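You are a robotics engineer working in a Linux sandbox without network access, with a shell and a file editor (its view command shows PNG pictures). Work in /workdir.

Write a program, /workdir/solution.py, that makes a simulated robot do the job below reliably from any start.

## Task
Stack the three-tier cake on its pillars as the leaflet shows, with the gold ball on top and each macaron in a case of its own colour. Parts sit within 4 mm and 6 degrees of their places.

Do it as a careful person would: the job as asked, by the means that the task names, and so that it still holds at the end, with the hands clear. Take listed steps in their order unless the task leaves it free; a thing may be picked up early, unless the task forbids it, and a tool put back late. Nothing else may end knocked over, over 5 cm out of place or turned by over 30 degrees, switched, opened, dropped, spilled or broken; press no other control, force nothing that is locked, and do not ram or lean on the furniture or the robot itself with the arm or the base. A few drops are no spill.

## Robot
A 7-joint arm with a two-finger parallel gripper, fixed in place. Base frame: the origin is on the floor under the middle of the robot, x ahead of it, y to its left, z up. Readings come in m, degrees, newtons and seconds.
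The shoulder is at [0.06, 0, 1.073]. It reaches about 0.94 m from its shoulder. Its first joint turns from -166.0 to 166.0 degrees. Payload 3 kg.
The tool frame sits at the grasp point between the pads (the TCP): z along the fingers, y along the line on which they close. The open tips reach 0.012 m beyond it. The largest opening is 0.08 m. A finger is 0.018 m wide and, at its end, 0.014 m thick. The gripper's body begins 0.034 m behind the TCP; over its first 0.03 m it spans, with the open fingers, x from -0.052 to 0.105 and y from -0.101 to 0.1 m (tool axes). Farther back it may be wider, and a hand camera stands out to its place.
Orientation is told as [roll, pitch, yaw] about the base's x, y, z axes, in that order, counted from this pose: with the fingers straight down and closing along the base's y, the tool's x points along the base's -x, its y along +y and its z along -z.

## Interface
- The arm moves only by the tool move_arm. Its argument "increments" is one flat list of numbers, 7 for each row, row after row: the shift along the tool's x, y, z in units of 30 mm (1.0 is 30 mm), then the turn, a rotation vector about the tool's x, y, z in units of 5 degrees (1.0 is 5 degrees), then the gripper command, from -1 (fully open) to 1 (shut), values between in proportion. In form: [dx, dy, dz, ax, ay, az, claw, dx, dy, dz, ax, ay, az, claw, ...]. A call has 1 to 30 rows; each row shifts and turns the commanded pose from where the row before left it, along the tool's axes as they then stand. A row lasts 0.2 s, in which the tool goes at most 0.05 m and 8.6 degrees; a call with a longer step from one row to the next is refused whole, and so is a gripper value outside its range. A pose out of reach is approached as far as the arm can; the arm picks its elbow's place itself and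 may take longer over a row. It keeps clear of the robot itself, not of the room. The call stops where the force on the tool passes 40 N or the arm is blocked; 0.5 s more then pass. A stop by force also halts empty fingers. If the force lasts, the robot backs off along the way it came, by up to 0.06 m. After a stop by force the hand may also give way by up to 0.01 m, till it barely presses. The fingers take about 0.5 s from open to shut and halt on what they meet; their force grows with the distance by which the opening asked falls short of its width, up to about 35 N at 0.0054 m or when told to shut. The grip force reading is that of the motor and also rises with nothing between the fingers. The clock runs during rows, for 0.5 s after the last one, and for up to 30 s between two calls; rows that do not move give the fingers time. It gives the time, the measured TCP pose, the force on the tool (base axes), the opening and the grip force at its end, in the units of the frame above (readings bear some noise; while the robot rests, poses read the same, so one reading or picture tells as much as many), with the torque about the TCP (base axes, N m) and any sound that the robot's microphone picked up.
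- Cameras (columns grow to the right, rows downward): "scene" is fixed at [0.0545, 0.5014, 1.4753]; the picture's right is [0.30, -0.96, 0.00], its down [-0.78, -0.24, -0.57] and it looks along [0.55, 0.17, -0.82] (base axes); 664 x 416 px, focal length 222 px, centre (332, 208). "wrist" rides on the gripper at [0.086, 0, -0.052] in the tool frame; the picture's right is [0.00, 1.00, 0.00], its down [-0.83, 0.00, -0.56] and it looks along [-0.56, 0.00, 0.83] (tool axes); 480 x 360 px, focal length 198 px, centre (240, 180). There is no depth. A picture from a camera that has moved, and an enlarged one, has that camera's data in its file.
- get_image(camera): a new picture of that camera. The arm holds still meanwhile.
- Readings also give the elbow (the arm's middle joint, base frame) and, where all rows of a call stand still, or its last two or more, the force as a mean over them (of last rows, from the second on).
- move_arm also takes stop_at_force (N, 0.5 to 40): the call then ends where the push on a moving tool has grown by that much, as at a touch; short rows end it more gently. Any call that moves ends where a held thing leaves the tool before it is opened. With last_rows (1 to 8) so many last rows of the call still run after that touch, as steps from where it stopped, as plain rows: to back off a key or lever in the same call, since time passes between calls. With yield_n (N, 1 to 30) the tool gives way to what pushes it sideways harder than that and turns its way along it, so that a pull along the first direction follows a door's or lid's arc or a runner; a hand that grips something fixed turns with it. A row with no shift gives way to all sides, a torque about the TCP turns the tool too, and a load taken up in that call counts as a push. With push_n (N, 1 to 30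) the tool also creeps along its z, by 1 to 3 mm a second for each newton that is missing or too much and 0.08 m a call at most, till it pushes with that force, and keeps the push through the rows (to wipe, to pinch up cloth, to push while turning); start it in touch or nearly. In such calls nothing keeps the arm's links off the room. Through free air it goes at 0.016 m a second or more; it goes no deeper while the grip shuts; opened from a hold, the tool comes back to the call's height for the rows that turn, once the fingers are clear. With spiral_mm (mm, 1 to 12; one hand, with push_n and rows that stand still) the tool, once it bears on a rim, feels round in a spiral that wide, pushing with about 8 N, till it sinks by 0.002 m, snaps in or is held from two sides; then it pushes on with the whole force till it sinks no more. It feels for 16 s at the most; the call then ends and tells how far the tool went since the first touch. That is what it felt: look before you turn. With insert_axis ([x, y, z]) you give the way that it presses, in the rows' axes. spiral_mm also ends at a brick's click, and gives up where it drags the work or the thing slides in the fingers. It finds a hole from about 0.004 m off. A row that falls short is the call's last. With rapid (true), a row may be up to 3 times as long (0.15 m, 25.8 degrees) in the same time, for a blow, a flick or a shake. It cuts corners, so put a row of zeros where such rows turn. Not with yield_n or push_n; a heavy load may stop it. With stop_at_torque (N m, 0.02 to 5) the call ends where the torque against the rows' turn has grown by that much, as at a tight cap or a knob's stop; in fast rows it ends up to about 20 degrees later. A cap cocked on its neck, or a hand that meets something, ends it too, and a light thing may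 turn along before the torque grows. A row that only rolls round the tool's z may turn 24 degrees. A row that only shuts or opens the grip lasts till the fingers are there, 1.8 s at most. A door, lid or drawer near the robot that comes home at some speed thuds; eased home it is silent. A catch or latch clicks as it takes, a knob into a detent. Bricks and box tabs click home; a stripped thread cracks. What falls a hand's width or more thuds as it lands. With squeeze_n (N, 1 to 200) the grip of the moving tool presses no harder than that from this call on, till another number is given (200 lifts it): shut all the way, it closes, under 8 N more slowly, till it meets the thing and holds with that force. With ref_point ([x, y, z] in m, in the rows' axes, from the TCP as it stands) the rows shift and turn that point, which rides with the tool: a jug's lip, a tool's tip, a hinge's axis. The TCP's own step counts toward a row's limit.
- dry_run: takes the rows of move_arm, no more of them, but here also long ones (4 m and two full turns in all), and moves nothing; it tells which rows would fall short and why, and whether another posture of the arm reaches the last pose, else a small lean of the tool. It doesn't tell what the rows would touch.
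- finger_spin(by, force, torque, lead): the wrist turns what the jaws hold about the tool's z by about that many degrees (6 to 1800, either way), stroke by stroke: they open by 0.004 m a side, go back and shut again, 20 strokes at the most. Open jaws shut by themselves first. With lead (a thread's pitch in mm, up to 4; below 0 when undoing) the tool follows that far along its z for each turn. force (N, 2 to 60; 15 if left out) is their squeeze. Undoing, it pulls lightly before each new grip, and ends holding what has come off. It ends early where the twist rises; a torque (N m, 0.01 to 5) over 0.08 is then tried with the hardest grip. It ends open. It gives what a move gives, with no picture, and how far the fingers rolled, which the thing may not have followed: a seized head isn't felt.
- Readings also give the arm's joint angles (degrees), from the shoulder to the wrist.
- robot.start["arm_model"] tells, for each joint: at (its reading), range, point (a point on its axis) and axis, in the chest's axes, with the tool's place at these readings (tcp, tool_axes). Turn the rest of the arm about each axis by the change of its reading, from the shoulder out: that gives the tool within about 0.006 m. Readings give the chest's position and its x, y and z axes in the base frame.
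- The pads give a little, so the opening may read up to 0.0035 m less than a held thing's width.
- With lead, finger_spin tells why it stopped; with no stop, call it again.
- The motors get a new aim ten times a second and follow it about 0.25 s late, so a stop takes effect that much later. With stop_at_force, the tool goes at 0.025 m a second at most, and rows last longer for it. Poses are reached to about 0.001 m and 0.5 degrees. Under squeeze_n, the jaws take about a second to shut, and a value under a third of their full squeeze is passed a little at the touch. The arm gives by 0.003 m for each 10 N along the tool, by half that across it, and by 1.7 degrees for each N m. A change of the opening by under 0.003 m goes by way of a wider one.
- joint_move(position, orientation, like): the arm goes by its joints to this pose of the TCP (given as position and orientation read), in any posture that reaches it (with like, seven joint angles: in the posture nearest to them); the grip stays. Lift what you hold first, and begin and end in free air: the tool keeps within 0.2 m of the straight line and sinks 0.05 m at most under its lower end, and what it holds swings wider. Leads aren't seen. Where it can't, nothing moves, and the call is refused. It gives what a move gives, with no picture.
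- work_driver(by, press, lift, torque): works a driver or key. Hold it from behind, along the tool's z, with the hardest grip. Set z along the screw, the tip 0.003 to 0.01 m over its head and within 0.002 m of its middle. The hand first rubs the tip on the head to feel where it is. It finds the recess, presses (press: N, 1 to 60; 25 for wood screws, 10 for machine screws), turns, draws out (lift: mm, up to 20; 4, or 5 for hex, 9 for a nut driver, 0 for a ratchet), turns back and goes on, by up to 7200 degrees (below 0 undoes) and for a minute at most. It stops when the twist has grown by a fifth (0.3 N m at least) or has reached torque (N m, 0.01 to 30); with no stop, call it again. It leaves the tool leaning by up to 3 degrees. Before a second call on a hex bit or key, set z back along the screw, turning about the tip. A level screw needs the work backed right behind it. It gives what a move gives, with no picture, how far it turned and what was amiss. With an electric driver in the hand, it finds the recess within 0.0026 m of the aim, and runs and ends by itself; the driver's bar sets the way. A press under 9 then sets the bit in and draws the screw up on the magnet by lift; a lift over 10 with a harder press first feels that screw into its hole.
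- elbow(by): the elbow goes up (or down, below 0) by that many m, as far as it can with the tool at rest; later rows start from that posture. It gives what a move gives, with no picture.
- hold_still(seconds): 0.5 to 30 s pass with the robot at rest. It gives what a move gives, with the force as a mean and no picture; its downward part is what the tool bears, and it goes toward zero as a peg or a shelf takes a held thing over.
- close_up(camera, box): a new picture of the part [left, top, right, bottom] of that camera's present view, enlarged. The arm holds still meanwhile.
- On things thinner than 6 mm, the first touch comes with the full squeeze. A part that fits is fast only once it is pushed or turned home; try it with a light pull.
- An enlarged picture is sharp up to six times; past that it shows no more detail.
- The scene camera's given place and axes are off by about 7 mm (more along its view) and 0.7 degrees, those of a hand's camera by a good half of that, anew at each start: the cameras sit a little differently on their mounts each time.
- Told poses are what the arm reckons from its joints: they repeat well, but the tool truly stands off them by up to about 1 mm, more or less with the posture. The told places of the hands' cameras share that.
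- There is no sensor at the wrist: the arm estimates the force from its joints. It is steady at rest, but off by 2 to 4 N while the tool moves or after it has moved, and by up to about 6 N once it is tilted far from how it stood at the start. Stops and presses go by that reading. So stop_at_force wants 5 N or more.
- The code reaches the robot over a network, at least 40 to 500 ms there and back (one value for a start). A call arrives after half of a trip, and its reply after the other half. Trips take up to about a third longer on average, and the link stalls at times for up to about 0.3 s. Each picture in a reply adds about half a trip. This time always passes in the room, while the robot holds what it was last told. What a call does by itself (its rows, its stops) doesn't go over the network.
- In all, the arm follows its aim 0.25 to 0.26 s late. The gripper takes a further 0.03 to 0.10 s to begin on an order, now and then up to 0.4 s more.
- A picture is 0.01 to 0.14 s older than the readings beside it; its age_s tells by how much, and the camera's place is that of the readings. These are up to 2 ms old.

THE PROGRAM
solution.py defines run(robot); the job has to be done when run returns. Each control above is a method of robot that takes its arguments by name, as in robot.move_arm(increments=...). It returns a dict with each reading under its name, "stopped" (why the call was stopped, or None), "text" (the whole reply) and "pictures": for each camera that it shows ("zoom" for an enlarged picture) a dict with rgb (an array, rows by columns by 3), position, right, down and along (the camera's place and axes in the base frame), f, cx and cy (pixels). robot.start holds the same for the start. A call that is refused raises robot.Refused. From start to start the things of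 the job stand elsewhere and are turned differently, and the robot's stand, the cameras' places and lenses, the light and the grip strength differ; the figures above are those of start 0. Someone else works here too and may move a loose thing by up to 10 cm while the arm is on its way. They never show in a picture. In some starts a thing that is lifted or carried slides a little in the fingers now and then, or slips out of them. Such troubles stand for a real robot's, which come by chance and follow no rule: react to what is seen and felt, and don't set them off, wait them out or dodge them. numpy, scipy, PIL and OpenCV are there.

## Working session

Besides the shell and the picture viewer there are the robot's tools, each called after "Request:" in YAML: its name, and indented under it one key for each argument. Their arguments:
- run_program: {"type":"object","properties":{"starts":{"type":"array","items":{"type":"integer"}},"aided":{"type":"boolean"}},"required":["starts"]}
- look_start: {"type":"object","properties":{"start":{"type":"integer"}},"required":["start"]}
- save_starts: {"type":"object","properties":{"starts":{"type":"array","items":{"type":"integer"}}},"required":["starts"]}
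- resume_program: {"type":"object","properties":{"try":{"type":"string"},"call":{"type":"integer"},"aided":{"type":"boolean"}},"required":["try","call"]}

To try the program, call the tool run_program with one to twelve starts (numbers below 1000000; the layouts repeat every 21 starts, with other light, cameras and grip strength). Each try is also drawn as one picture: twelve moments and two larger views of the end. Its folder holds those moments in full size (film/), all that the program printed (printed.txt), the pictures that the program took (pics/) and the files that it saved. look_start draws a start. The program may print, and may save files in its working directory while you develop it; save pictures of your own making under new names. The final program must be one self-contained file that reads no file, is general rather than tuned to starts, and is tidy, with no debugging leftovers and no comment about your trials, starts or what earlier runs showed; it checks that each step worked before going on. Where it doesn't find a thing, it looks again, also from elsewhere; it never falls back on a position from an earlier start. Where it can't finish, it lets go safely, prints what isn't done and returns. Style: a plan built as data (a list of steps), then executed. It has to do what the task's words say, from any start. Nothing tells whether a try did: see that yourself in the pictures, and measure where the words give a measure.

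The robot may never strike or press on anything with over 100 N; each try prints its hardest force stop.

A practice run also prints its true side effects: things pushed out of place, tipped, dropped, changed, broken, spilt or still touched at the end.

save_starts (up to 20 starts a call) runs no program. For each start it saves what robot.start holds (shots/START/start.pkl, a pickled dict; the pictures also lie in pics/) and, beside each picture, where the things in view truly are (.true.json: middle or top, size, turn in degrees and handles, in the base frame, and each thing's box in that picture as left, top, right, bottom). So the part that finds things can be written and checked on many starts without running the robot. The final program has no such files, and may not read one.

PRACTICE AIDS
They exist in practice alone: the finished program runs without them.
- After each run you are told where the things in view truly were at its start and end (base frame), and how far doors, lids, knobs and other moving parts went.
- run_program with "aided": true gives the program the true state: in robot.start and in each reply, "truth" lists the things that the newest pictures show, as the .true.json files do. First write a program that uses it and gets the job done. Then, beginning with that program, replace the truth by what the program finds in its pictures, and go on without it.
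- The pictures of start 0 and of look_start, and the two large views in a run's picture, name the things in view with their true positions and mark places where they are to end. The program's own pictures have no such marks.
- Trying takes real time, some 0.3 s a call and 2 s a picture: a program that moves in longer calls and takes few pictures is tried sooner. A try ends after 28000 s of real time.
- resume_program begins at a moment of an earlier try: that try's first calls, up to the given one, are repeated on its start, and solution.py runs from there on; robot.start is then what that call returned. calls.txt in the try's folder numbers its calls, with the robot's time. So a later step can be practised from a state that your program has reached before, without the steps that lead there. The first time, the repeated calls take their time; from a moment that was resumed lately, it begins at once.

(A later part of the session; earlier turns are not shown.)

```bash
cd /workdir && cat src/20_vision.py
```

```text
# ------------------------------------------------------------------------------------------ vision

TINTS = {"pink": (-19.0, 0.12, 19.0), "teal": (182.0, 0.22, 22.0), "yellow": (48.0, 0.24, 13.0),
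         "gold": (44.0, 0.24, 24.0), "blue": (232.0, 0.3, 30.0), "wood": (32.0, 0.11, 14.0)}


class Lens:
    """What is known of a camera beyond its told data: how it sits, and the counter's colour in it."""

    def __init__(self, white):
        self.mount, self.white = Pose(), np.array(white, np.float32)


class View:
    def __init__(self, picture, lens, opening=None):
        left, _, right = np.linalg.svd(np.column_stack([picture[k] for k in ("right", "down", "along")]))
        self.told, self.lens, self.opening = Pose(picture["position"], left @ right), lens, opening
        self.f, self.centre = picture["f"], np.array([picture["cx"], picture["cy"]]) - 0.5
        self.rgb = np.asarray(picture["rgb"], np.float32)
        self.size = np.array(self.rgb.shape[1::-1])
        self.channels = {}

    @property
    def pose(self):
        return self.told @ self.lens.mount

    @property
    def tool(self):
        return self.told @ CAMERA.inverse

    def project(self, points):
        local = self.pose.inverse(points)
        return self.centre + self.f * local[..., :2] / np.maximum(local[..., 2:], 1e-3)

    def ray(self, pixels):
        xy = (np.asarray(pixels) - self.centre) / self.f
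        return unit(np.concatenate([xy, np.ones_like(xy[..., :1])], axis=-1) @ self.pose.R.T)

    def pixel_size(self, point):
        return max(float(self.pose.inverse(point)[2]), 0.01) / self.f

    def channel(self, name):
        if name not in self.channels:
            self.channels[name] = self.work_out(name).astype(np.float32)
        return self.channels[name]

    def work_out(self, name):
        if name == "free":
            return self.clear_of_hand()
        colour = self.rgb / self.lens.white
        r, g, b = np.moveaxis(colour / (colour.sum(axis=2, keepdims=True) + 0.15), 2, 0)
        if name == "light":
            return np.log(colour.mean(axis=2) + 0.12)
        if name == "warm":
            return (colour[..., 0] - colour[..., 2]) / 2
        if name == "colour":
            return np.dstack([self.channel("light"), 3 * (r - g), 3 * (g - b)])
        hue, fullness, spread = TINTS[name]
        u, v = r - (g + b) / 2, 0.866 * (g - b)
        off = wrap(np.degrees(np.arctan2(v, u)) - hue) / spread
        share = np.hypot(u, v) / fullness
        return np.minimum(share, 1.0) * np.exp(-off ** 4 - (share / 2.8) ** 8)

    def clear_of_hand(self):
        mask = np.ones(self.rgb.shape[:2], np.uint8)
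        if self.opening is not None:
            pieces = [[(x, side * (self.opening / 2 + y), z) for x in (-0.011, 0.011) for z, inner, outer in pair
                       for y in (inner + 0.0005, outer + 0.0015)]
                      for pair in zip(FINGER_PROFILE, FINGER_PROFILE[1:]) for side in (-1, 1)]
            pieces.append(list(itertools.product((-0.02, 0.021), (-0.1, 0.1), (-0.033, -0.06))))
            for piece in pieces:
                cv2.fillConvexPoly(mask, cv2.convexHull(np.int32(self.project(self.tool(piece)))), 0)
        return mask

    def sample(self, name, pixels, border=cv2.BORDER_REPLICATE):
        grid = np.float32(pixels).reshape(len(pixels), -1, 2)
        values = cv2.remap(self.channel(name), grid, None, cv2.INTER_LINEAR, borderMode=border)
        return values.reshape(pixels.shape[:-1] + values.shape[2:])

    def shows(self, pixels):
        return self.sample("free", pixels, cv2.BORDER_CONSTANT) > 0.99


class Map:
    """A level grid on which pictures are laid out as seen from straight above."""

    def __init__(self, centre, half, step):
        self.step = step
        ticks = np.arange(-half, half + step / 2, step)
        self.points = np.dstack([*np.meshgrid(ticks, ticks), np.zeros((len(ticks),) * 2)]) + centre

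    def draw(self, view, channel):
        """A channel of a view, and where the view shows the grid at all."""
        pixels = view.project(self.points)
        return view.sample(channel, pixels), view.shows(pixels).astype(np.float32)

    def ring(self, inner, outer):
        """A kernel that averages over a ring."""
        reach = int(outer / self.step) + 2
        r = np.hypot(*np.mgrid[-reach:reach + 1, -reach:reach + 1]) * self.step
        kernel = np.clip(np.minimum(r - inner if inner else 1.0, outer - r) / self.step + 0.5, 0, 1)
        return np.float32(kernel / kernel.sum())

    def mean(self, image, inner, outer):
        return cv2.filter2D(np.float32(image), -1, self.ring(inner, outer), borderType=cv2.BORDER_CONSTANT)

    def bar(self, image, yaw, length, width):
        """Averages over a rectangle."""
        ticks = span(np.hypot(length, width) / 2 + self.step, self.step)
        along, across, _ = np.moveaxis(np.abs(np.dstack(np.meshgrid(ticks, ticks, [0.0])) @ turn(Z, yaw)), 2, 0)
        kernel = np.clip(np.minimum(length / 2 - along, width / 2 - across) / self.step + 0.5, 0, 1)
        return cv2.filter2D(np.float32(image), -1, np.float32(kernel / kernel.sum()), borderType=cv2.BORDER_CONSTANT)

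    def fetched(self, image, offset):
        """Gives each cell the value found at an offset from it."""
        shift = np.float32([[1, 0, -offset[0] / self.step], [0, 1, -offset[1] / self.step]])
        return cv2.warpAffine(np.float32(image), shift, image.shape[::-1])

    def peaks(self, scores, least, spacing, most):
        """The best places in a stack of scores, each with the number of its layer."""
        score, found = np.max(scores, axis=0), []
        while len(found) < most and score.max() > least:
            row, column = np.unravel_index(score.argmax(), score.shape)
            found.append((self.points[row, column], int(np.argmax([layer[row, column] for layer in scores]))))
            cv2.circle(score, (int(column), int(row)), int(spacing / self.step), -1.0, -1)
        return found


@dataclass
class Edge:
    """Points of a model's edge in one view; the channel falls along the normals, or is colour and just changes."""
    view: View
    points: np.ndarray
    normals: np.ndarray
    channel: str

    def where(self, keep):
        return Edge(self.view, self.points[keep], self.normals[keep], self.channel)


def revolved(profile, count=60):
    return np.vstack([circle(radius, z, count) for radius, z in profile])


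def outline_edge(view, pose, body, channel, count=90):
    """The outline of a convex body."""
    pixels = view.project(pose(body))
    order = cv2.convexHull(np.float32(pixels), returnPoints=False)[:, 0]
    order = np.append(order, order[0])
    sides = np.diff(pixels[order], axis=0)
    marks = np.concatenate([[0.0], np.cumsum(np.linalg.norm(sides, axis=1))])
    places = (np.arange(count) + 0.5) / count * marks[-1]
    points = np.column_stack([np.interp(places, marks, body[order, k]) for k in range(3)])
    return Edge(view, points, unit(sides[np.searchsorted(marks, places) - 1][:, ::-1] * [1, -1]), channel)


def circle_edge(view, pose, centre, radius, channel, falls=1, count=48):
    """A circle round a model's upright; the channel falls outward (1) or inward (-1)."""
    out = circle(1.0, 0.0, count)
    points = centre + radius * out
    pixels = view.project(pose(points))
    normals = unit((view.project(pose(points + 1e-4 * np.cross(Z, out))) - pixels)[:, ::-1] * [1, -1])
    sign = np.sign(np.sum(normals * (view.project(pose(points + 1e-4 * out)) - pixels), axis=1))
    return Edge(view, points, falls * sign[:, None] * normals, channel)


def step_across(edge, pixels, gap):
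    """How strongly the picture changes across an edge, for any number of placings of it."""
    before, after = (edge.view.sample(edge.channel, pixels + side * gap * edge.normals) for side in (-1, 1))
    return np.linalg.norm(before - after, axis=-1) if edge.channel == "colour" else before - after


def trace(edge, pose, reach):
    """Looks across an edge for where the picture has it: the pixels found and their weights."""
    view, size = edge.view, edge.view.pixel_size(pose(edge.points).mean(axis=0))
    pixels = view.project(pose(edge.points))
    span = max(reach / size, 2.5)
    ticks = np.arange(-int(2 * span) - 6, int(2 * span) + 7) / 2
    lines = pixels[:, None] + ticks[:, None] * edge.normals[:, None]
    along = (edge.normals[:, ::-1] * [1, -1])[:, None]
    profile = sum(view.sample(edge.channel, lines + k * along) for k in (-2, -1, 0, 1, 2)) / 5
    slope = -2 * gaussian_filter1d(profile, 2.4, axis=1, order=1, mode="nearest")
    slope = np.linalg.norm(slope, axis=2) if edge.channel == "colour" else slope
    peaked = (slope >= np.roll(slope, 1, axis=1)) & (slope >= np.roll(slope, -1, axis=1)) & (np.abs(ticks) <= span)
    worth = np.sqrt(np.maximum(slope, 0)) * np.exp(-0.5 * (ticks / span) ** 2) * peaked
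    best, rows = np.clip(worth.argmax(axis=1), 1, len(ticks) - 2), np.arange(len(pixels))
    a, b, c = (slope[rows, best + k] for k in (-1, 0, 1))
    offsets = ticks[best] + np.clip(0.25 * (a - c) / np.minimum(a - 2 * b + c, -1e-9), -0.25, 0.25)
    found = pixels + offsets[:, None] * edge.normals
    weights = np.clip((b - 0.004) / 0.03, 0, 1) * (worth.max(axis=1) > 0) * view.shows(found)
    return found, weights, size


def misses(pose, traces):
    """Weighted distances, in millimetres, between a model's edges and those traced."""
    return np.concatenate([1e3 * size * np.sqrt(weights)
                           * np.sum((edge.view.project(pose(edge.points)) - found) * edge.normals, axis=1)
                           for edge, (found, weights, size) in traces])


class Gauge:
    """Measures a shape's pose in some views, leaving out what the given solids or the shape itself hide.

    Changes of pose are shifts (mm) and turns (degrees) about the shape's middle, along a frame's axes.
    """

    def __init__(self, shape, views, solids=(), frame=np.eye(3)):
        self.shape, self.views, self.solids, self.frame = shape, views, list(solids), frame

    def changed(self, pose, change):
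        return pose.turned(turn(self.frame @ change[3:]), pose(self.shape.middle)).shifted(self.frame @ change[:3] / 1e3)

    def edges(self, pose):
        solids, edges = self.solids + self.shape.solids(pose), []
        for edge in (edge for view in self.views for edge in self.shape.edges(view, pose) if len(edge.points)):
            points = pose(edge.points)
            edges.append(edge.where(edge.view.shows(edge.view.project(points)) & ~hidden(points, edge.view.pose.p, solids)))
        return [edge for edge in edges if len(edge.points)]

    def contrast(self, pose, gap=0.0015):
        return sum(np.tanh(step_across(edge, edge.view.project(pose(edge.points)),
                                       max(gap / edge.view.pixel_size(pose.p), 1.0)) / 0.35).sum() for edge in self.edges(pose))

    def search(self, guess, ranges, gap):
        """The change out of a grid at which the edges meet the most contrast."""
        changes = np.array(list(itertools.product(*ranges)), float)
        turns = Rotation.from_rotvec(np.radians(changes[:, 3:] @ self.frame.T)).as_matrix()
        middle, score = guess(self.shape.middle), np.zeros(len(changes))
        for edge in self.edges(guess):
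            edge = edge.where(slice(None, None, 2))
            arms = (guess(edge.points) - middle) @ turns.transpose(0, 2, 1)
            pixels = edge.view.project(arms + (middle + changes[:, :3] @ self.frame.T / 1e3)[:, None])
            steps = step_across(edge, pixels, max(gap / edge.view.pixel_size(middle), 1.0))
            score += np.sum(np.tanh(steps / 0.35) * edge.view.shows(pixels), axis=1)
        return changes[score.argmax()]

    def fit(self, guess, spread, reaches=(0.003, 0.0015, 0.0008), start=np.zeros(6)):
        """The pose that fits best and the share of its edges found; spread is the doubt in the guess."""
        spread, change = np.array(spread, float), np.array(start, float)
        free = spread > 0

        def pose_of(values):
            change[free] = values
            return self.changed(guess, change)

        pose = pose_of(change[free])
        for reach in reaches:
            traces = [(edge, trace(edge, pose, reach)) for edge in self.edges(pose)]
            if sum(len(edge.points) for edge, _ in traces) < 20:
                return pose, 0.0
            near = 1e3 * max(0.25 * reach, 0.5 * min(size for _, (_, _, size) in traces))

            def residuals(values):
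                d = misses(pose_of(values), traces) / near
                return np.concatenate([0.6 * np.sign(d) * np.sqrt(np.log1p(d * d)), values / spread[free]])

            pose = pose_of(least_squares(residuals, change[free], max_nfev=12).x)
        met = [(weights > 0.15) & (np.abs(misses(pose, [(edge, (found, 1.0, size))])) < max(1e3 * size, 0.7))
               for edge, (found, weights, size) in traces]
        return pose, float(np.concatenate(met).mean())
```

```bash
cd /workdir && cat src/25_models.py
```

```text
# ------------------------------------------------------------------------------------------ shapes

def pinch(height, pitch, depth=0.003):
    """The hand in a part's frame, with the pads' middle on the part's axis."""
    axes = hand_axes(0.0, pitch)
    return Pose(height * Z - depth * axes[:, 2], axes)


class Shape:
    """A kind of thing.

    Drums (radius, bottom, top, rounding) enclose it, and turns about its axis leave it the same. A part is
    approached at an opening, held by one of its grips across its width, and may then be off by its play.
    """
    name, drums, turns = "", (), range(0, 360, 15)
    middle, size = np.zeros(3), 0.0
    grips, opening, width, squeeze = (), FULL_OPENING, 0.0, 200
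    play, speed, hover, headroom = (1, 1, 2, 1, 1.5, 1), 0.18, 0.05, 0.022
    slides = (span(6, 2), [0], span(12, 1.5), [0], span(14, 2), [0])

    def settled(self, grip):
        """What becomes of a grip once the fingers have shut."""
        return grip

    def solids(self, pose):
        return [Drum(pose, *drum) for drum in self.drums]

    @property
    def skin(self):
        return np.vstack([circle(radius - (rounding if z in (bottom, top) else 0), z, 24 if radius > 0.03 else 8)
                          for radius, bottom, top, rounding in self.drums
                          for z in np.linspace(bottom, top, 3 + int((top - bottom) / 0.02))])


class Macaron(Shape):
    RADIUS, HEIGHT = 0.0207, 0.024
    SHELL = [(0.012, 0.012), (0.0165, 0.0108), (0.0202, 0.0075), (RADIUS, 0.0049), (0.0201, 0.0032)]
    BODY = revolved([(radius, 0.012 + side * z) for radius, z in SHELL for side in (-1, 1)])
    drums, middle, size = [(RADIUS, 0.0, HEIGHT, 0.007)], HEIGHT / 2 * Z, 0.024
    grips = [pinch(0.0075 + 0.0127 * np.cos(np.radians(45 - abs(pitch))), pitch) for pitch in range(-50, 51, 10)]
    opening, width, squeeze, headroom, play = 0.058, 2 * RADIUS, 12, 0.09, (2, 1, 2, 1.5, 3, 1.5)

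    def __init__(self, colour):
        self.name, self.colour = f"{colour} macaron", colour

    def edges(self, view, pose):
        outline, eye = outline_edge(view, pose, self.BODY, self.colour), pose.inverse(view.pose.p) - self.middle
        radius, z = self.SHELL[-1]
        filling = circle_edge(view, pose, self.middle + np.sign(eye[2]) * z * Z, radius, self.colour)
        facing = np.sum(unit(flat(filling.points)) * unit(eye + self.middle - filling.points), axis=1) > 0.45
        return [outline.where(np.abs(outline.points[:, 2] - self.middle[2]) > 0.0045),
                filling.where(facing & (view.pixel_size(pose.p) < 0.0005))]


class Pillar(Shape):
    def __init__(self, name, radius, length, colour):
        self.name, self.radius, self.length, self.colour = name, radius, length, colour
        self.drums, self.middle, self.size = [(radius, 0.0, length, 0.003)], length / 2 * Z, length / 2
        self.body = revolved([(radius - 0.002, 0.0), (radius, 0.003), (radius, length - 0.003), (radius - 0.002, length)])
        self.grips = [pinch(length - 0.019 + abs(pitch) * 1e-4, pitch) for pitch in (0, -15, 15, -25, 25, -35, -45, -55, -65)]
        self.opening, self.width, self.squeeze = 2 * radius + 0.016, 2 * radius, 25

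    def edges(self, view, pose):
        edges = [outline_edge(view, pose, self.body, "colour", 120)]
        if unit(view.pose.p - pose(self.length * Z)) @ pose.axis > 0.4:
            edges.append(circle_edge(view, pose, self.length * Z, self.radius - 0.002, "light", 1, 24))
        return edges


class Ball(Shape):
    RADIUS, CENTRE, STICK = 0.016, 0.056, 0.003
    name, colour, middle, size = "gold ball", "gold", CENTRE * Z, 0.06
    drums = [(RADIUS, CENTRE - RADIUS, CENTRE + RADIUS, RADIUS), (STICK, 0.0, CENTRE, 0.002)]
    STICK_BODY = revolved([(0.001, 0.0), (STICK, 0.004), (STICK, CENTRE - RADIUS + 0.004)])
    grips = [pinch(0.056, pitch, 0.005) for pitch in range(0, -91, -10)]
    opening, width, squeeze, play = 0.05, 2 * RADIUS, 15, (2, 1, 3, 4, 8, 4)

    def edges(self, view, pose):
        eye = pose.inverse(view.pose.p) - self.middle
        share = self.RADIUS / np.linalg.norm(eye)
        rim = self.middle + self.RADIUS * circle(np.sqrt(1 - share ** 2), share, 60) @ swing(Z, eye).T
        return [outline_edge(view, pose, rim, "gold", 60), outline_edge(view, pose, self.STICK_BODY, "light", 60)]


class Tier(Shape):
    """A cake with gold-ringed sockets in its top."""
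    turns = range(0, 360, 90)

    def __init__(self, name, radius, height, socket_circle, ring):
        self.name, self.radius, self.height, self.ring = name, radius, height, ring
        self.sockets = circle(socket_circle, height, 4 if socket_circle else 1)
        self.middle, self.drums = height / 2 * Z, [(socket_circle + 0.02, height - 0.001, height, 0.0)]

    def socket_edges(self, view, pose):
        if unit(view.pose.p - pose(self.height * Z)) @ pose.axis < 0.3:
            return []
        return [circle_edge(view, pose, centre, radius, "warm", falls, 32)
                for centre in self.sockets for radius, falls in zip(self.ring, (-1, 1))]

    edges = socket_edges


class BottomTier(Tier):
    BOARD, BOARD_TOP = 0.148, 0.012
    CASE_CIRCLE, CASE_RADIUS, CASE_FLOOR, CASE_TOP = 0.1173, 0.025, 0.012, 0.0185

    def __init__(self, *measures):
        super().__init__(*measures)
        self.size = self.BOARD
        self.drums = [(self.BOARD, 0.0, self.BOARD_TOP, 0.0), (self.radius, 0.0, self.height, 0.003)]

    def edges(self, view, pose):
        board = revolved([(self.BOARD, 0.0), (self.BOARD, self.BOARD_TOP)], 180)
        return self.socket_edges(view, pose) + [outline_edge(view, pose, board, "gold", 160)]


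class UpperTier(Tier):
    """A cake on a rimmed plate with four cups for feet."""
    RIM_BOTTOM, FLOOR, RIM_TOP, RIM_WALL, FOOT = 0.014, 0.018, 0.030, 0.003, 0.0115
    LEAN, HELD_LEAN = 18.0, 13.0
    opening, width, speed, hover, play = 0.012, 0.004, 0.12, 0.07, (6, 3, 4, 4, 4, 5)
    slides = (span(10, 2), span(2, 2), span(8, 2), span(8, 2), span(6, 3), [0])

    def __init__(self, *measures, rim, foot_circle):
        super().__init__(*measures)
        self.rim, self.size, self.feet = rim, rim + 0.005, circle(foot_circle, 0.0, 4)
        self.drums = [(foot_circle + self.FOOT, 0.0, self.RIM_BOTTOM, 0.0), (rim, self.RIM_BOTTOM, self.RIM_TOP, 0.0),
                      (self.radius, self.RIM_BOTTOM, self.height, 0.003)]
        self.cake = revolved([(self.radius, self.FLOOR), (self.radius, self.height - 0.003), (self.radius - 0.003, self.height)], 90)
        self.grips = [upright(np.zeros(3), yaw) @ self.rim_grip(side) for yaw in range(0, 90, 15) for side in (0, 180)]

    def rim_grip(self, side):
        """The open hand astride the rim, leaning outward so that the inner finger clears the cake."""
        axes = turn(X, -self.LEAN) @ hand_axes(side)
        inner_edge = np.array([0.0, self.rim - self.RIM_WALL, self.RIM_TOP])
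        return Pose(inner_edge + (self.opening / 2 - 0.0016) * np.cross(axes[:, 2], -X) - 0.003 * axes[:, 2], axes)

    def settled(self, grip):
        outward = unit(flat(grip.p))
        return grip.shifted(-0.002 * outward).turned(turn(np.cross(Z, outward), self.HELD_LEAN - self.LEAN), grip(0.004 * Z))

    def edges(self, view, pose):
        wall = circle_edge(view, pose, self.RIM_BOTTOM * Z, self.rim, "colour", 1, 120)
        facing = np.sum(unit(flat(wall.points)) * unit(pose.inverse(view.pose.p) - wall.points), axis=1) > 0.25
        return self.socket_edges(view, pose) + [wall.where(facing)] + [
            circle_edge(view, pose, self.RIM_TOP * Z, radius, "light", falls, 120)
            for radius, falls in ((self.rim, 1), (self.rim - self.RIM_WALL, -1))]


class Feet(Shape):
    """The cups under an upper tier's plate."""

    def __init__(self, tier):
        self.tier, self.middle = tier, tier.middle
        self.foot = revolved([(tier.FOOT, 0.0), (tier.FOOT, tier.RIM_BOTTOM + 0.003)], 36)

    def solids(self, pose):
        return self.tier.solids(pose)[1:] + [Drum(pose @ Pose(foot), self.tier.FOOT, 0.0, 0.02) for foot in self.tier.feet]

    def edges(self, view, pose):
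        return [outline_edge(view, pose, self.foot + foot, "colour", 60) for foot in self.tier.feet]


class Rack(Shape):
    """The wooden block that holds the pillars, long ones in one row and short ones in the other."""
    LOW, HIGH, FLOOR = (-0.112, -0.046, 0.0), (0.112, 0.046, 0.031), 0.006
    COLUMNS, ROW, BALL_HOLE = (-0.046, 0.0, 0.046, 0.092), 0.027, -0.093
    name, middle, size = "rack", 0.03 * Z, 0.13

    def solids(self, pose):
        return [Block(pose, self.LOW, self.HIGH)]

    def edges(self, view, pose):
        return [outline_edge(view, pose, np.array(list(itertools.product(*zip(self.LOW, self.HIGH)))), "wood", 160)]

    def stock(self):
        return [(shape, Pose([x, side * self.ROW, self.FLOOR])) for shape, side in ((LONG, -1), (SHORT, 1)) for x in self.COLUMNS]


class Leaflet(Shape):
    """A leaning sheet: x runs along its foot and y up its face."""
    WIDTH, HEIGHT = 0.42, 0.33

    def solids(self, pose):
        return [Block(pose, (-self.WIDTH / 2, 0.0, -0.12), (self.WIDTH / 2, self.HEIGHT, 0.0))]

    def edges(self, view, pose):
        sheet = np.array([(x * self.WIDTH / 2, y, 0.0) for x in (-1, 1) for y in (0.008, 0.2)])
        edge = outline_edge(view, pose, sheet, "light", 200)
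        return [edge.where(np.abs(edge.points[:, 0]) > self.WIDTH / 2 - 1e-6)]


MACARONS = {colour: Macaron(colour) for colour in ("pink", "teal", "yellow")}
LONG, SHORT = Pillar("long pillar", 0.008, 0.110, "white"), Pillar("short pillar", 0.007, 0.092, "gold")
BOTTOM = BottomTier("bottom tier", 0.09, 0.072, 0.0467, (0.0094, 0.0116))
SOCKETS = Tier("sockets", 0.09, 0.072, 0.0467, (0.0094, 0.0116))
MIDDLE = UpperTier("middle tier", 0.059, 0.068, 0.034, (0.0084, 0.0106), rim=0.082, foot_circle=0.0467)
TOP = UpperTier("top tier", 0.0365, 0.060, 0.0, (0.0044, 0.0066), rim=0.058, foot_circle=0.034)
BALL, RACK, LEAFLET = Ball(), Rack(), Leaflet()


@dataclass(eq=False)
class Thing:
    shape: Shape
    pose: Pose

    @property
    def middle(self):
        return self.pose(self.shape.middle)

    @property
    def solids(self):
        return self.shape.solids(self.pose)


def solids_of(things):
    return [solid for thing in things for solid in thing.solids]
```

```bash
cd /workdir && cat src/30_motion.py src/40_find.py src/50_scene.py
```

```text
# -------------------------------------------------------------------------------------- kinematics

class Kinematics:
    """Estimates the elbow-up posture for tool poses, to rank them before the robot is asked."""

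    LINK_RADIUS = 0.068

    def __init__(self, start):
        model, chest = start["arm_model"], np.array(start["chest position"])
        self.rest = np.radians(model["at"])
        self.points = np.array(model["point"]) + chest
        self.axes = unit(np.array(model["axis"]))
        self.tool = Pose(np.array(model["tcp"]) + chest, np.array(model["tool_axes"]).T)
        self.low, self.high = np.radians(np.array(model["range"]) + [6.0, -6.0]).T
        self.low[3] = np.radians(38.0)

    def forward(self, q):
        R, t = np.tile(np.eye(3), (len(q), 1, 1)), np.zeros((len(q), 3))
        points, axes = [], []
        for j in range(7):
            points.append(R @ self.points[j] + t)
            axes.append(R @ self.axes[j])
            R = R @ Rotation.from_rotvec(np.outer(q[:, j] - self.rest[j], self.axes[j])).as_matrix()
            t = points[-1] - R @ self.points[j]
        return R @ self.tool.p + t, R @ self.tool.R, np.stack(points, axis=1), np.stack(axes, axis=1)

    def solve(self, poses):
        """Joint angles, whether each pose is reached, and points along the forearm and wrist."""
        goal_p, goal_R = np.array([p.p for p in poses]), np.array([p.R for p in poses])
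        usual = np.radians([[azimuth(pose.p), 25.0, 0.0, 110.0, 0.0, 50.0, -twist(pose)] for pose in poses])
        q = np.clip(usual, self.low, self.high)
        weight = np.array([1.0, 1.0, 0.5, 1.0, 1.0, 1.0, 1.0])
        for _ in range(30):
            p, R, points, axes = self.forward(q)
            error = np.hstack([goal_p - p, 0.3 * Rotation.from_matrix(goal_R @ R.transpose(0, 2, 1)).as_rotvec()])
            J = np.concatenate([np.cross(axes, p[:, None] - points), 0.3 * axes], axis=2) * weight[:, None]
            gain = np.linalg.solve(J.transpose(0, 2, 1) @ J + 4e-4 * np.eye(6), error[..., None])
            q = np.clip(q + np.clip((J @ gain)[..., 0] * weight, -0.3, 0.3), self.low, self.high)
        elbow, wrist, flange = points[:, 3], points[:, 4], p - 0.2 * R[:, :, 2]
        links = [elbow + share * (wrist - elbow) for share in (0.2, 0.4, 0.6, 0.8, 1.0)] + [flange]
        return np.degrees(q), np.linalg.norm(error, axis=1) < 0.002, np.stack(links, axis=1)

    def strain(self, q):
        """Grows as a posture nears a joint's limit, full stretch or the wrist's singular line."""
        room = np.minimum(q - np.degrees(self.low), np.degrees(self.high) - q)
        return (np.square(np.maximum(1 - room / 25, 0)).sum(axis=1)
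                + np.square(np.maximum(1 - q[:, 5] / 25, 0)) + np.square(q[:, 4] / 110))


def azimuth(point):
    return float(bearing(point - SHOULDER))


def twist(pose):
    """The hand's turn against the line from the shoulder, within the wrist's range."""
    upright_axes = swing(pose.axis, -Z) @ pose.R
    return wrap(bearing(-upright_axes[:, 0]) - azimuth(pose.p) - 45.0) + 45.0


def line(start, goal, step=0.02):
    """Poses on a straight way on which the wrist doesn't wind past its limits and a load stays level."""
    yaw = azimuth(goal.p) + twist(goal) - azimuth(start.p) - twist(start)
    unwound = Pose(goal.p, turn(Z, -yaw) @ goal.R)
    distance, angle = start.gap(unwound)
    count = max(1, int(np.ceil(max(distance / step, max(angle, abs(yaw)) / 10))))
    poses = [start.toward(unwound, k / count) for k in range(1, count + 1)]
    return [pose.turned(turn(Z, yaw * k / count), pose.p) for k, pose in enumerate(poses, 1)]


# --------------------------------------------------------------------------------------------- arm

class Arm:
    """Moves the tool along lists of poses and keeps track of the pose last commanded."""

    def __init__(self, robot):
        self.robot = robot
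        self.kinematics = Kinematics(robot.start)
        self.claw = max(-1.0, 1 - 2 * robot.start["opening"] / FULL_OPENING)
        self.held_width = 0.0
        self.read(robot.start)
        self.aim, self.readings = self.pose, 1

    def read(self, reply):
        R = Rotation.from_euler("xyz", reply["orientation"], degrees=True).as_matrix()
        self.pose = Pose(reply["position"], R @ FINGERS_DOWN)
        self.opening, self.force = reply["opening"], np.array(reply["ft_force"])

    def rows(self, path):
        return [float(v) for a, b in zip([self.aim] + path, path)
                for v in (*(a.R.T @ (b.p - a.p) / 0.03), *(turn_vector(a.R.T @ b.R) / 5), self.claw)]

    def can_follow(self, path):
        picks = np.unique(np.linspace(0, len(path) - 1, 30).round().astype(int))
        try:
            return "would fall short" not in self.robot.dry_run(increments=self.rows([path[k] for k in picks]))
        except self.robot.Refused:
            return False

    def paced(self, path, speed):
        """One pose for each row, starting and ending gently."""
        knots = [self.aim] + path
        efforts = [max(d / (0.2 * speed), a / min(8.0, 50 * speed), 1e-9)
                   for d, a in (p.gap(q) for p, q in zip(knots, path))]
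        marks = np.concatenate([[0.0], np.cumsum(efforts)])
        count = int(np.ceil(marks[-1])) + (2 if marks[-1] > 1 else 0)
        pace = np.minimum(np.minimum(np.arange(1, count + 1), np.arange(count, 0, -1)), 2.5) if count > 3 else np.ones(count)
        places = np.interp(np.cumsum(pace) / pace.sum() * marks[-1], marks, np.arange(len(knots)))
        legs = np.minimum(places.astype(int), len(path) - 1)
        return [knots[leg].toward(knots[leg + 1], place - leg) for leg, place in zip(legs, places)]

    def follow(self, path, speed=0.18, rest=0, **options):
        """Runs through the poses; gives the reason where the robot stopped early."""
        poses = self.paced(path, speed)
        poses += [poses[-1]] * rest
        for first in range(0, len(poses), 30):
            chunk = poses[first:first + 30]
            reply = self.robot.move_arm(increments=self.rows(chunk), **options)
            self.read(reply)
            self.aim, self.readings = (self.pose, 1) if reply["stopped"] else (chunk[-1], self.readings)
            if self.opening < 0.4 * self.held_width:
                raise Slipped("it slipped from the fingers")
            if reply["stopped"]:
                return reply["stopped"]
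        self.readings = min(self.readings + 1, 4)
        self.aim = self.aim.toward(self.pose, 1.0 if self.aim.gap(self.pose)[0] > 0.004 else 1 / self.readings)
        return None

    def move(self, path, speed=0.18, rest=0):
        stopped = self.follow(path, speed, rest)
        if stopped:
            raise Trouble(f"the arm was stopped: {stopped}")

    def touch(self, goal, force, speed=0.025):
        """Goes straight toward a pose and tells whether the tool met something first."""
        return self.follow([goal], speed, stop_at_force=force) is not None

    def jump(self, goal):
        like = self.kinematics.solve([goal])[0][0]
        angles = Rotation.from_matrix(goal.R @ FINGERS_DOWN).as_euler("xyz", degrees=True)
        try:
            reply = self.robot.joint_move(position=goal.p.tolist(), orientation=angles.tolist(), like=like.tolist())
        except self.robot.Refused as reason:
            raise Trouble(f"no posture reaches the pose: {reason}")
        self.read(reply)
        self.aim, self.readings = self.pose, 1
        if reply["stopped"]:
            raise Trouble(f"the arm was stopped: {reply['stopped']}")

    def set_opening(self, width, shift=np.zeros(3), **options):
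        self.claw = float(np.clip(1 - 2 * width / FULL_OPENING, -1, 1))
        self.read(self.robot.move_arm(increments=self.rows([self.aim.shifted(shift)]), **options))
        self.aim = self.aim.shifted(shift)


# ----------------------------------------------------------------------------------------- finders

def chart_below(view, height, step=0.002):
    """A map of what a view shows steeply enough."""
    drop = view.pose.p[2] - height
    return Map(flat(view.pose.p) + height * Z, min(1.2 * drop + 0.03, 0.55), step)


def spot_cake(view, counter):
    """Where a large blue disc stands on gold, roughly."""
    chart = Map(flat(SHOULDER) + (counter + 0.05) * Z, 1.0, 0.005)
    blue, shown = chart.draw(view, "blue")
    gold = chart.draw(view, "gold")[0] * shown
    score = np.minimum(chart.mean(blue * shown > 0.5, 0, 0.08), 1.5 * chart.mean(gold > 0.5, 0.095, 0.16))
    return [flat(p) + counter * Z for p, _ in chart.peaks([score], 0.22, 0.3, 1)]


def spot_sockets(tier, view, chart, least=0.45):
    """Poses at which a tier's four dark sockets show on a map at the height of its top."""
    light, shown = chart.draw(view, "light")
    inner, outer = tier.ring
    darkness = np.tanh(2 * (chart.mean(light, inner, outer + 0.002) - chart.mean(light, 0, inner - 0.003))) * shown
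    darkness = cv2.GaussianBlur(np.sqrt(np.maximum(darkness, 0)), (0, 0), 0.0012 / chart.step)
    yaws = range(0, 90, 3)
    scores = [np.prod([chart.fetched(darkness, turn(Z, yaw) @ socket) for socket in tier.sockets], axis=0) ** 0.5
              for yaw in yaws]
    return [upright(p - tier.height * Z, yaws[k]) for p, k in chart.peaks(scores, least, 0.08, 2)]


def spot_discs(view, colour, height, radius, cake):
    """Where patches of a colour and size lie off the cake board."""
    chart = chart_below(view, height)
    tint = np.prod(chart.draw(view, colour), axis=0) * (np.linalg.norm(flat(chart.points - cake.p), axis=2) > BOTTOM.BOARD + 0.004)
    score = chart.mean(tint, 0, radius) - 2.4 * chart.mean(tint, 1.7 * radius + 0.01, 1.7 * radius + 0.018)
    return [p for p, _ in chart.peaks([score], 0.3, 2.6 * radius, 16)]


def spot_rack(view, counter):
    chart = chart_below(view, counter + 0.025, 0.004)
    wood = np.prod(chart.draw(view, "wood"), axis=0)
    length, width, _ = np.subtract(RACK.HIGH, RACK.LOW)
    yaws = range(0, 180, 4)
    scores = [2.2 * chart.bar(wood, yaw, length, width) - 2.0 * chart.bar(wood, yaw, length + 0.04, width + 0.04) for yaw in yaws]
    return [upright(flat(p) + counter * Z, yaws[k]) for p, k in chart.peaks(scores, 0.25, 0.15, 2)]


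def measure_rack(view, guess, solids):
    """The rack's pose, turned so that its row of gold pillars is where the picture has it."""
    gauge = Gauge(RACK, [view], solids)
    start = gauge.search(guess, (span(9, 3), span(9, 3), [0], [0], [0], span(6, 2)), 0.003)
    pose, support = gauge.fit(guess, (10, 10, 0, 0, 0, 6), start=start)

    def gold_row(candidate):
        tops = np.array([(candidate @ place)(z * Z) for shape, place in RACK.stock() if shape is SHORT for z in (0.07, 0.08, 0.09)])
        return view.sample("yellow", view.project(tops)).mean()

    return max((pose, pose @ upright(np.zeros(3), 180)), key=gold_row), support


def measure_loose(shape, views, guess, solids, reach=0.009):
    """Measures a part that rests near a guessed pose."""
    gauge, shifts = Gauge(shape, views, solids), span(reach * 1e3, 1.5)
    start = gauge.search(guess, (shifts, shifts, [0], [0], [0], [0]), 0.0015)
    if isinstance(shape, Tier):
        return gauge.fit(guess, (10, 10, 1, 0.7, 0.7, 4 * (len(shape.sockets) > 1)), start=start)
    return gauge.fit(guess, (10, 10, 2.5, 5, 5, 5), start=start)


def measure_ball(views, centre, solids):
    """Measures a ball that lies on its stick, whichever way that points."""
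    axes = turn(Y, 74.0)
    guess, gauge = Pose(centre - axes @ BALL.middle, axes), Gauge(BALL, views, solids)
    poses = [guess.turned(turn(Z, yaw), centre) for yaw in range(0, 360, 20)]
    starts = [gauge.search(pose, (span(4, 2), span(4, 2), [0], [0], [0], span(10, 2.5)), 0.0015) for pose in poses]
    ranked = sorted((gauge.changed(pose, start) for pose, start in zip(poses, starts)), key=gauge.contrast)
    return max((gauge.fit(pose, (10, 10, 2.5, 4, 4, 8)) for pose in ranked[-2:]), key=lambda found: found[1])


def measure_feet(tier, views, pose, solids):
    """The tier's pose, turned to where low views show its feet."""
    gauge = Gauge(Feet(tier), views, solids)
    guess = max((pose @ upright(np.zeros(3), yaw) for yaw in np.arange(-45, 45, 2.0)), key=lambda p: gauge.contrast(p, 0.001))
    seen, support = gauge.fit(guess, (0.7, 0.7, 0.5, 0, 0, 3), (0.0015, 0.0008))
    return pose @ upright(np.zeros(3), seen.yaw - pose.yaw), support


def glaze_turn(tier, before, after):
    """How far a tier has turned about its axis, by the marbling on its side in two (view, pose) pairs."""
    step = 0.5
    outward = heading(np.arange(0, 360, step))
    points = tier.radius * outward + np.arange(tier.RIM_TOP + 0.003, tier.height - 0.005, 0.001)[:, None, None] * Z

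    def unrolled(view, pose):
        pixels = view.project(pose(points))
        facing = np.sum(outward * unit(pose.inverse(view.pose.p) - points), axis=2) > 0.3
        return view.sample("colour", pixels)[..., 1:], facing & view.shows(pixels)

    (first, first_shown), (second, second_shown) = unrolled(*before), unrolled(*after)

    def likeness(shift):
        both = first_shown & np.roll(second_shown, -shift, axis=1)
        if both.sum() < 500:
            return -1.0
        a, b = (colours[both] - colours[both].mean(axis=0) for colours in (first, np.roll(second, -shift, axis=1)))
        return float(unit(a.ravel()) @ unit(b.ravel()))

    best = max(range(-50, 51), key=likeness)
    return best * step, likeness(best)


def landmarks(views):
    """Points in space of the features that two views share."""
    sift, seen, points = cv2.SIFT_create(1500, contrastThreshold=0.015), [], [np.zeros((0, 3))]
    for view in views:
        grey, free = (cv2.resize(np.uint8(image), None, fx=2, fy=2, interpolation=cv2.INTER_CUBIC)
                      for image in (view.rgb.mean(axis=2), view.channel("free")))
        keys, marks = sift.detectAndCompute(grey, free)
        if len(keys) > 10:
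            seen.append((view.pose.p, view.ray((np.array([key.pt for key in keys]) - 0.5) / 2), marks))
    for (a, rays_a, marks_a), (b, rays_b, marks_b) in itertools.combinations(seen, 2):
        pairs = np.array([(m.queryIdx, m.trainIdx) for m, n in cv2.BFMatcher().knnMatch(marks_a, marks_b, k=2)
                          if m.distance < 0.8 * n.distance], int).reshape(-1, 2)
        u, v = rays_a[pairs[:, 0]], rays_b[pairs[:, 1]]
        normal = np.cross(u, v)
        size = np.maximum(np.sum(normal * normal, axis=1), 1e-9)
        s, t = (np.sum(np.cross(b - a, ray) * normal, axis=1) / size for ray in (v, u))
        p, q = a + s[:, None] * u, b + t[:, None] * v
        points.append(((p + q) / 2)[(np.linalg.norm(p - q, axis=1) < 0.003) & (size > 0.02) & (s > 0.1) & (t > 0.1)])
    return np.vstack(points)


def find_leaflet(views, cake):
    """The pose of the steep, printed sheet behind the cake, or None."""
    points = landmarks(views)
    points = points[(points[:, 2] > cake.p[2] + 0.025) & (np.linalg.norm(flat(points - cake.p), axis=1) > 0.17)]
    if len(points) < 40:
        return None
    a, b, c = points[np.random.default_rng(0).integers(len(points), size=(3, 1500))]
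    normals = unit(np.cross(b - a, c - a))
    on_plane = np.abs(normals @ points.T - np.sum(normals * a, axis=1)[:, None]) < 0.004
    points = points[on_plane[np.argmax(on_plane.sum(axis=1) * (np.linalg.norm(flat(normals), axis=1) > 0.6))]]
    if len(points) < 40:
        return None
    middle = points.mean(axis=0)
    normal = np.linalg.svd(points - middle, full_matrices=False)[2][2]
    normal = normal * np.sign(normal @ (SHOULDER - middle))
    along = unit(np.cross(Z, normal))
    up = np.cross(normal, along)
    guess = Pose(middle - up * (middle[2] - cake.p[2]) / up[2], np.column_stack([along, up, normal]))
    gauge = Gauge(LEAFLET, views, frame=guess.R)
    return gauge.changed(guess, gauge.search(guess, (span(120, 2), [0], [0], [0], [0], [0]), 0.004))


def calibrate(lens, views, cake):
    """Finds how the hand camera sits, and with it the bottom tier, from views of the sockets."""
    traces, clear = [], 0
    for view in views:
        gauge = Gauge(SOCKETS, [view])
        for rough in spot_sockets(BOTTOM, view, Map(cake(BOTTOM.height * Z), 0.1, 0.001), 0.2)[:1]:
            rough = upright(rough.p, cake.yaw + wrap(rough.yaw - cake.yaw, 90))
            seen, support = gauge.fit(rough, (9, 9, 9, 1, 1, 3), (0.002, 0.0012, 0.0007))
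            if support > 0.7:
                traces, clear = traces + [(edge, trace(edge, seen, 0.0006)) for edge in gauge.edges(seen)], clear + 1
    if clear < 4:
        raise Trouble("the bottom tier's sockets aren't clear in the pictures")

    def apply(values):
        lens.mount = Pose(values[:3] / 1e3, turn(values[3:6]))
        return upright(cake.p + values[6:9] / 1e3, cake.yaw + values[9])

    doubt, values = np.array([4, 4, 6, 0.4, 0.4, 0.4, 50, 50, 50, 10]), np.zeros(10)
    for near in (5.0, 0.4):
        values = least_squares(lambda v: np.r_[misses(apply(v), traces), 0.3 * v / doubt], values,
                               loss="soft_l1", f_scale=near).x
    if np.median(np.abs(misses(apply(values), traces))) > 0.4:
        raise Trouble("the views of the bottom tier disagree")
    return apply(values)


def counter_colour(view, centre):
    points = np.vstack([circle(radius, 0.0, 120) for radius in np.arange(0.165, 0.25, 0.01)]) + centre
    pixels = view.project(points)
    u, v = pixels[view.shows(pixels)].round().astype(int).T
    colours = view.rgb[v, u]
    colours = colours[colours.sum(axis=1) > np.percentile(colours.sum(axis=1), 35)]
    return np.float32(np.median(colours, axis=0))


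def read_cases(view, cake):
    """The colour of each of the six cases and its place on the bottom tier; yellow is what is neither pink nor teal."""
    def tints(first):
        places = BOTTOM.CASE_CIRCLE * heading(first + 60.0 * np.arange(6)) + BOTTOM.CASE_FLOOR * Z
        pixels = view.project(cake(places[:, None] + circle(0.012, 0.0, 12)))
        return places, np.array([view.sample(colour, pixels).mean(axis=1) for colour in ("pink", "teal")])

    places, shares = max((tints(first) for first in (15.0, 45.0)), key=lambda found: found[1].sum())
    colours = [("pink", "teal")[share.argmax()] if share.max() > 0.3 else "yellow" for share in shares.T]
    if any(colours.count(colour) != 2 for colour in MACARONS):
        raise Trouble("the cases' colours aren't clear")
    return list(zip(colours, places))


# ------------------------------------------------------------------------------------------- scene

class Scene:
    """What stands where. The first of the built and of the racked things carries the others."""

    def __init__(self, start):
        self.counter = USUAL_COUNTER_HEIGHT
        self.fixtures = [Drum(Pose(start["pictures"]["scene"]["position"]), 0.05, -0.02, 0.3)]
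        self.built, self.racked, self.loose = [], [], []

    @property
    def cake(self):
        return self.built[0].pose

    def tier(self, shape):
        return next(thing for thing in self.built if thing.shape is shape)

    def solids(self, without=None):
        return self.fixtures + solids_of(thing for thing in self.built + self.racked + self.loose if thing is not without)

    def parts(self, shape):
        return [thing for thing in self.racked + self.loose if thing.shape is shape]

    def forget(self, thing):
        for group in (self.built, self.racked, self.loose):
            if thing in group:
                group.remove(thing)

    @staticmethod
    def carry(group, pose):
        change = pose @ group[0].pose.inverse
        for thing in group:
            thing.pose = change @ thing.pose

    def note_rack(self, view):
        solids = self.fixtures + solids_of(self.built)
        for guess in spot_rack(view, self.counter):
            corners = guess(box_skin(*zip(RACK.LOW, RACK.HIGH), 1.0))
            if view.shows(view.project(corners)).all() and apart(guess.p, self.cake.p) > BOTTOM.BOARD + 0.03:
                pose, support = measure_rack(view, guess, solids)
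                if support > 0.5 and self.racked:
                    self.carry(self.racked, pose)
                elif support > 0.5:
                    self.racked = [Thing(RACK, pose)] + [Thing(shape, pose @ place) for shape, place in RACK.stock()]

    def sightings(self, view):
        """The parts on the counter that a view shows."""
        solids = self.fixtures + solids_of(self.built + self.racked)

        def free(point):
            return apart(point, SHOULDER) < 0.98 and not hidden(point[None], view.pose.p, solids, 0.005)[0]

        def spots(colour, height, radius):
            return [flat(p) + self.counter * Z for p in spot_discs(view, colour, self.counter + height, radius, self.cake) if free(p)]

        found = [(MIDDLE, *measure_loose(MIDDLE, [view], pose, solids), 0.33)
                 for pose in spot_sockets(MIDDLE, view, chart_below(view, self.counter + MIDDLE.height)) if free(pose(MIDDLE.middle))]
        found += [(TOP, *measure_loose(TOP, [view], upright(p), solids, 0.015), 0.45) for p in spots("blue", 0.05, 0.03)]
        for colour, shape in MACARONS.items():
            found += [(shape, *measure_loose(shape, [view], upright(p), solids), 0.33) for p in spots(colour, 0.018, 0.013)]
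        found += [(BALL, *measure_ball([view], p + BALL.RADIUS * Z, solids), 0.7) for p in spots("gold", BALL.RADIUS, 0.011)]
        things = []
        for shape, pose, support, least in sorted(found, key=lambda entry: entry[3] - entry[2]):
            if support > least and clearance(pose(shape.middle[None]), solids_of(things)) > 0.006:
                things.append(Thing(shape, pose))
        return things

    def note(self, view):
        """Brings the loose things and the rack up to date with a view."""
        self.note_rack(view)
        seen = self.sightings(view)

        def still_there(thing):
            points = thing.pose(thing.shape.skin)
            in_plain_view = (angle_between(view.pose.p - thing.middle, Z) < 40 and view.shows(view.project(points)).all()
                             and not hidden(points, view.pose.p, self.solids(thing), 0.0).any())
            return not in_plain_view and all(apart(thing.middle, other.middle) > 0.025 for other in seen)

        self.loose = seen + [thing for thing in self.loose if still_there(thing)]
```

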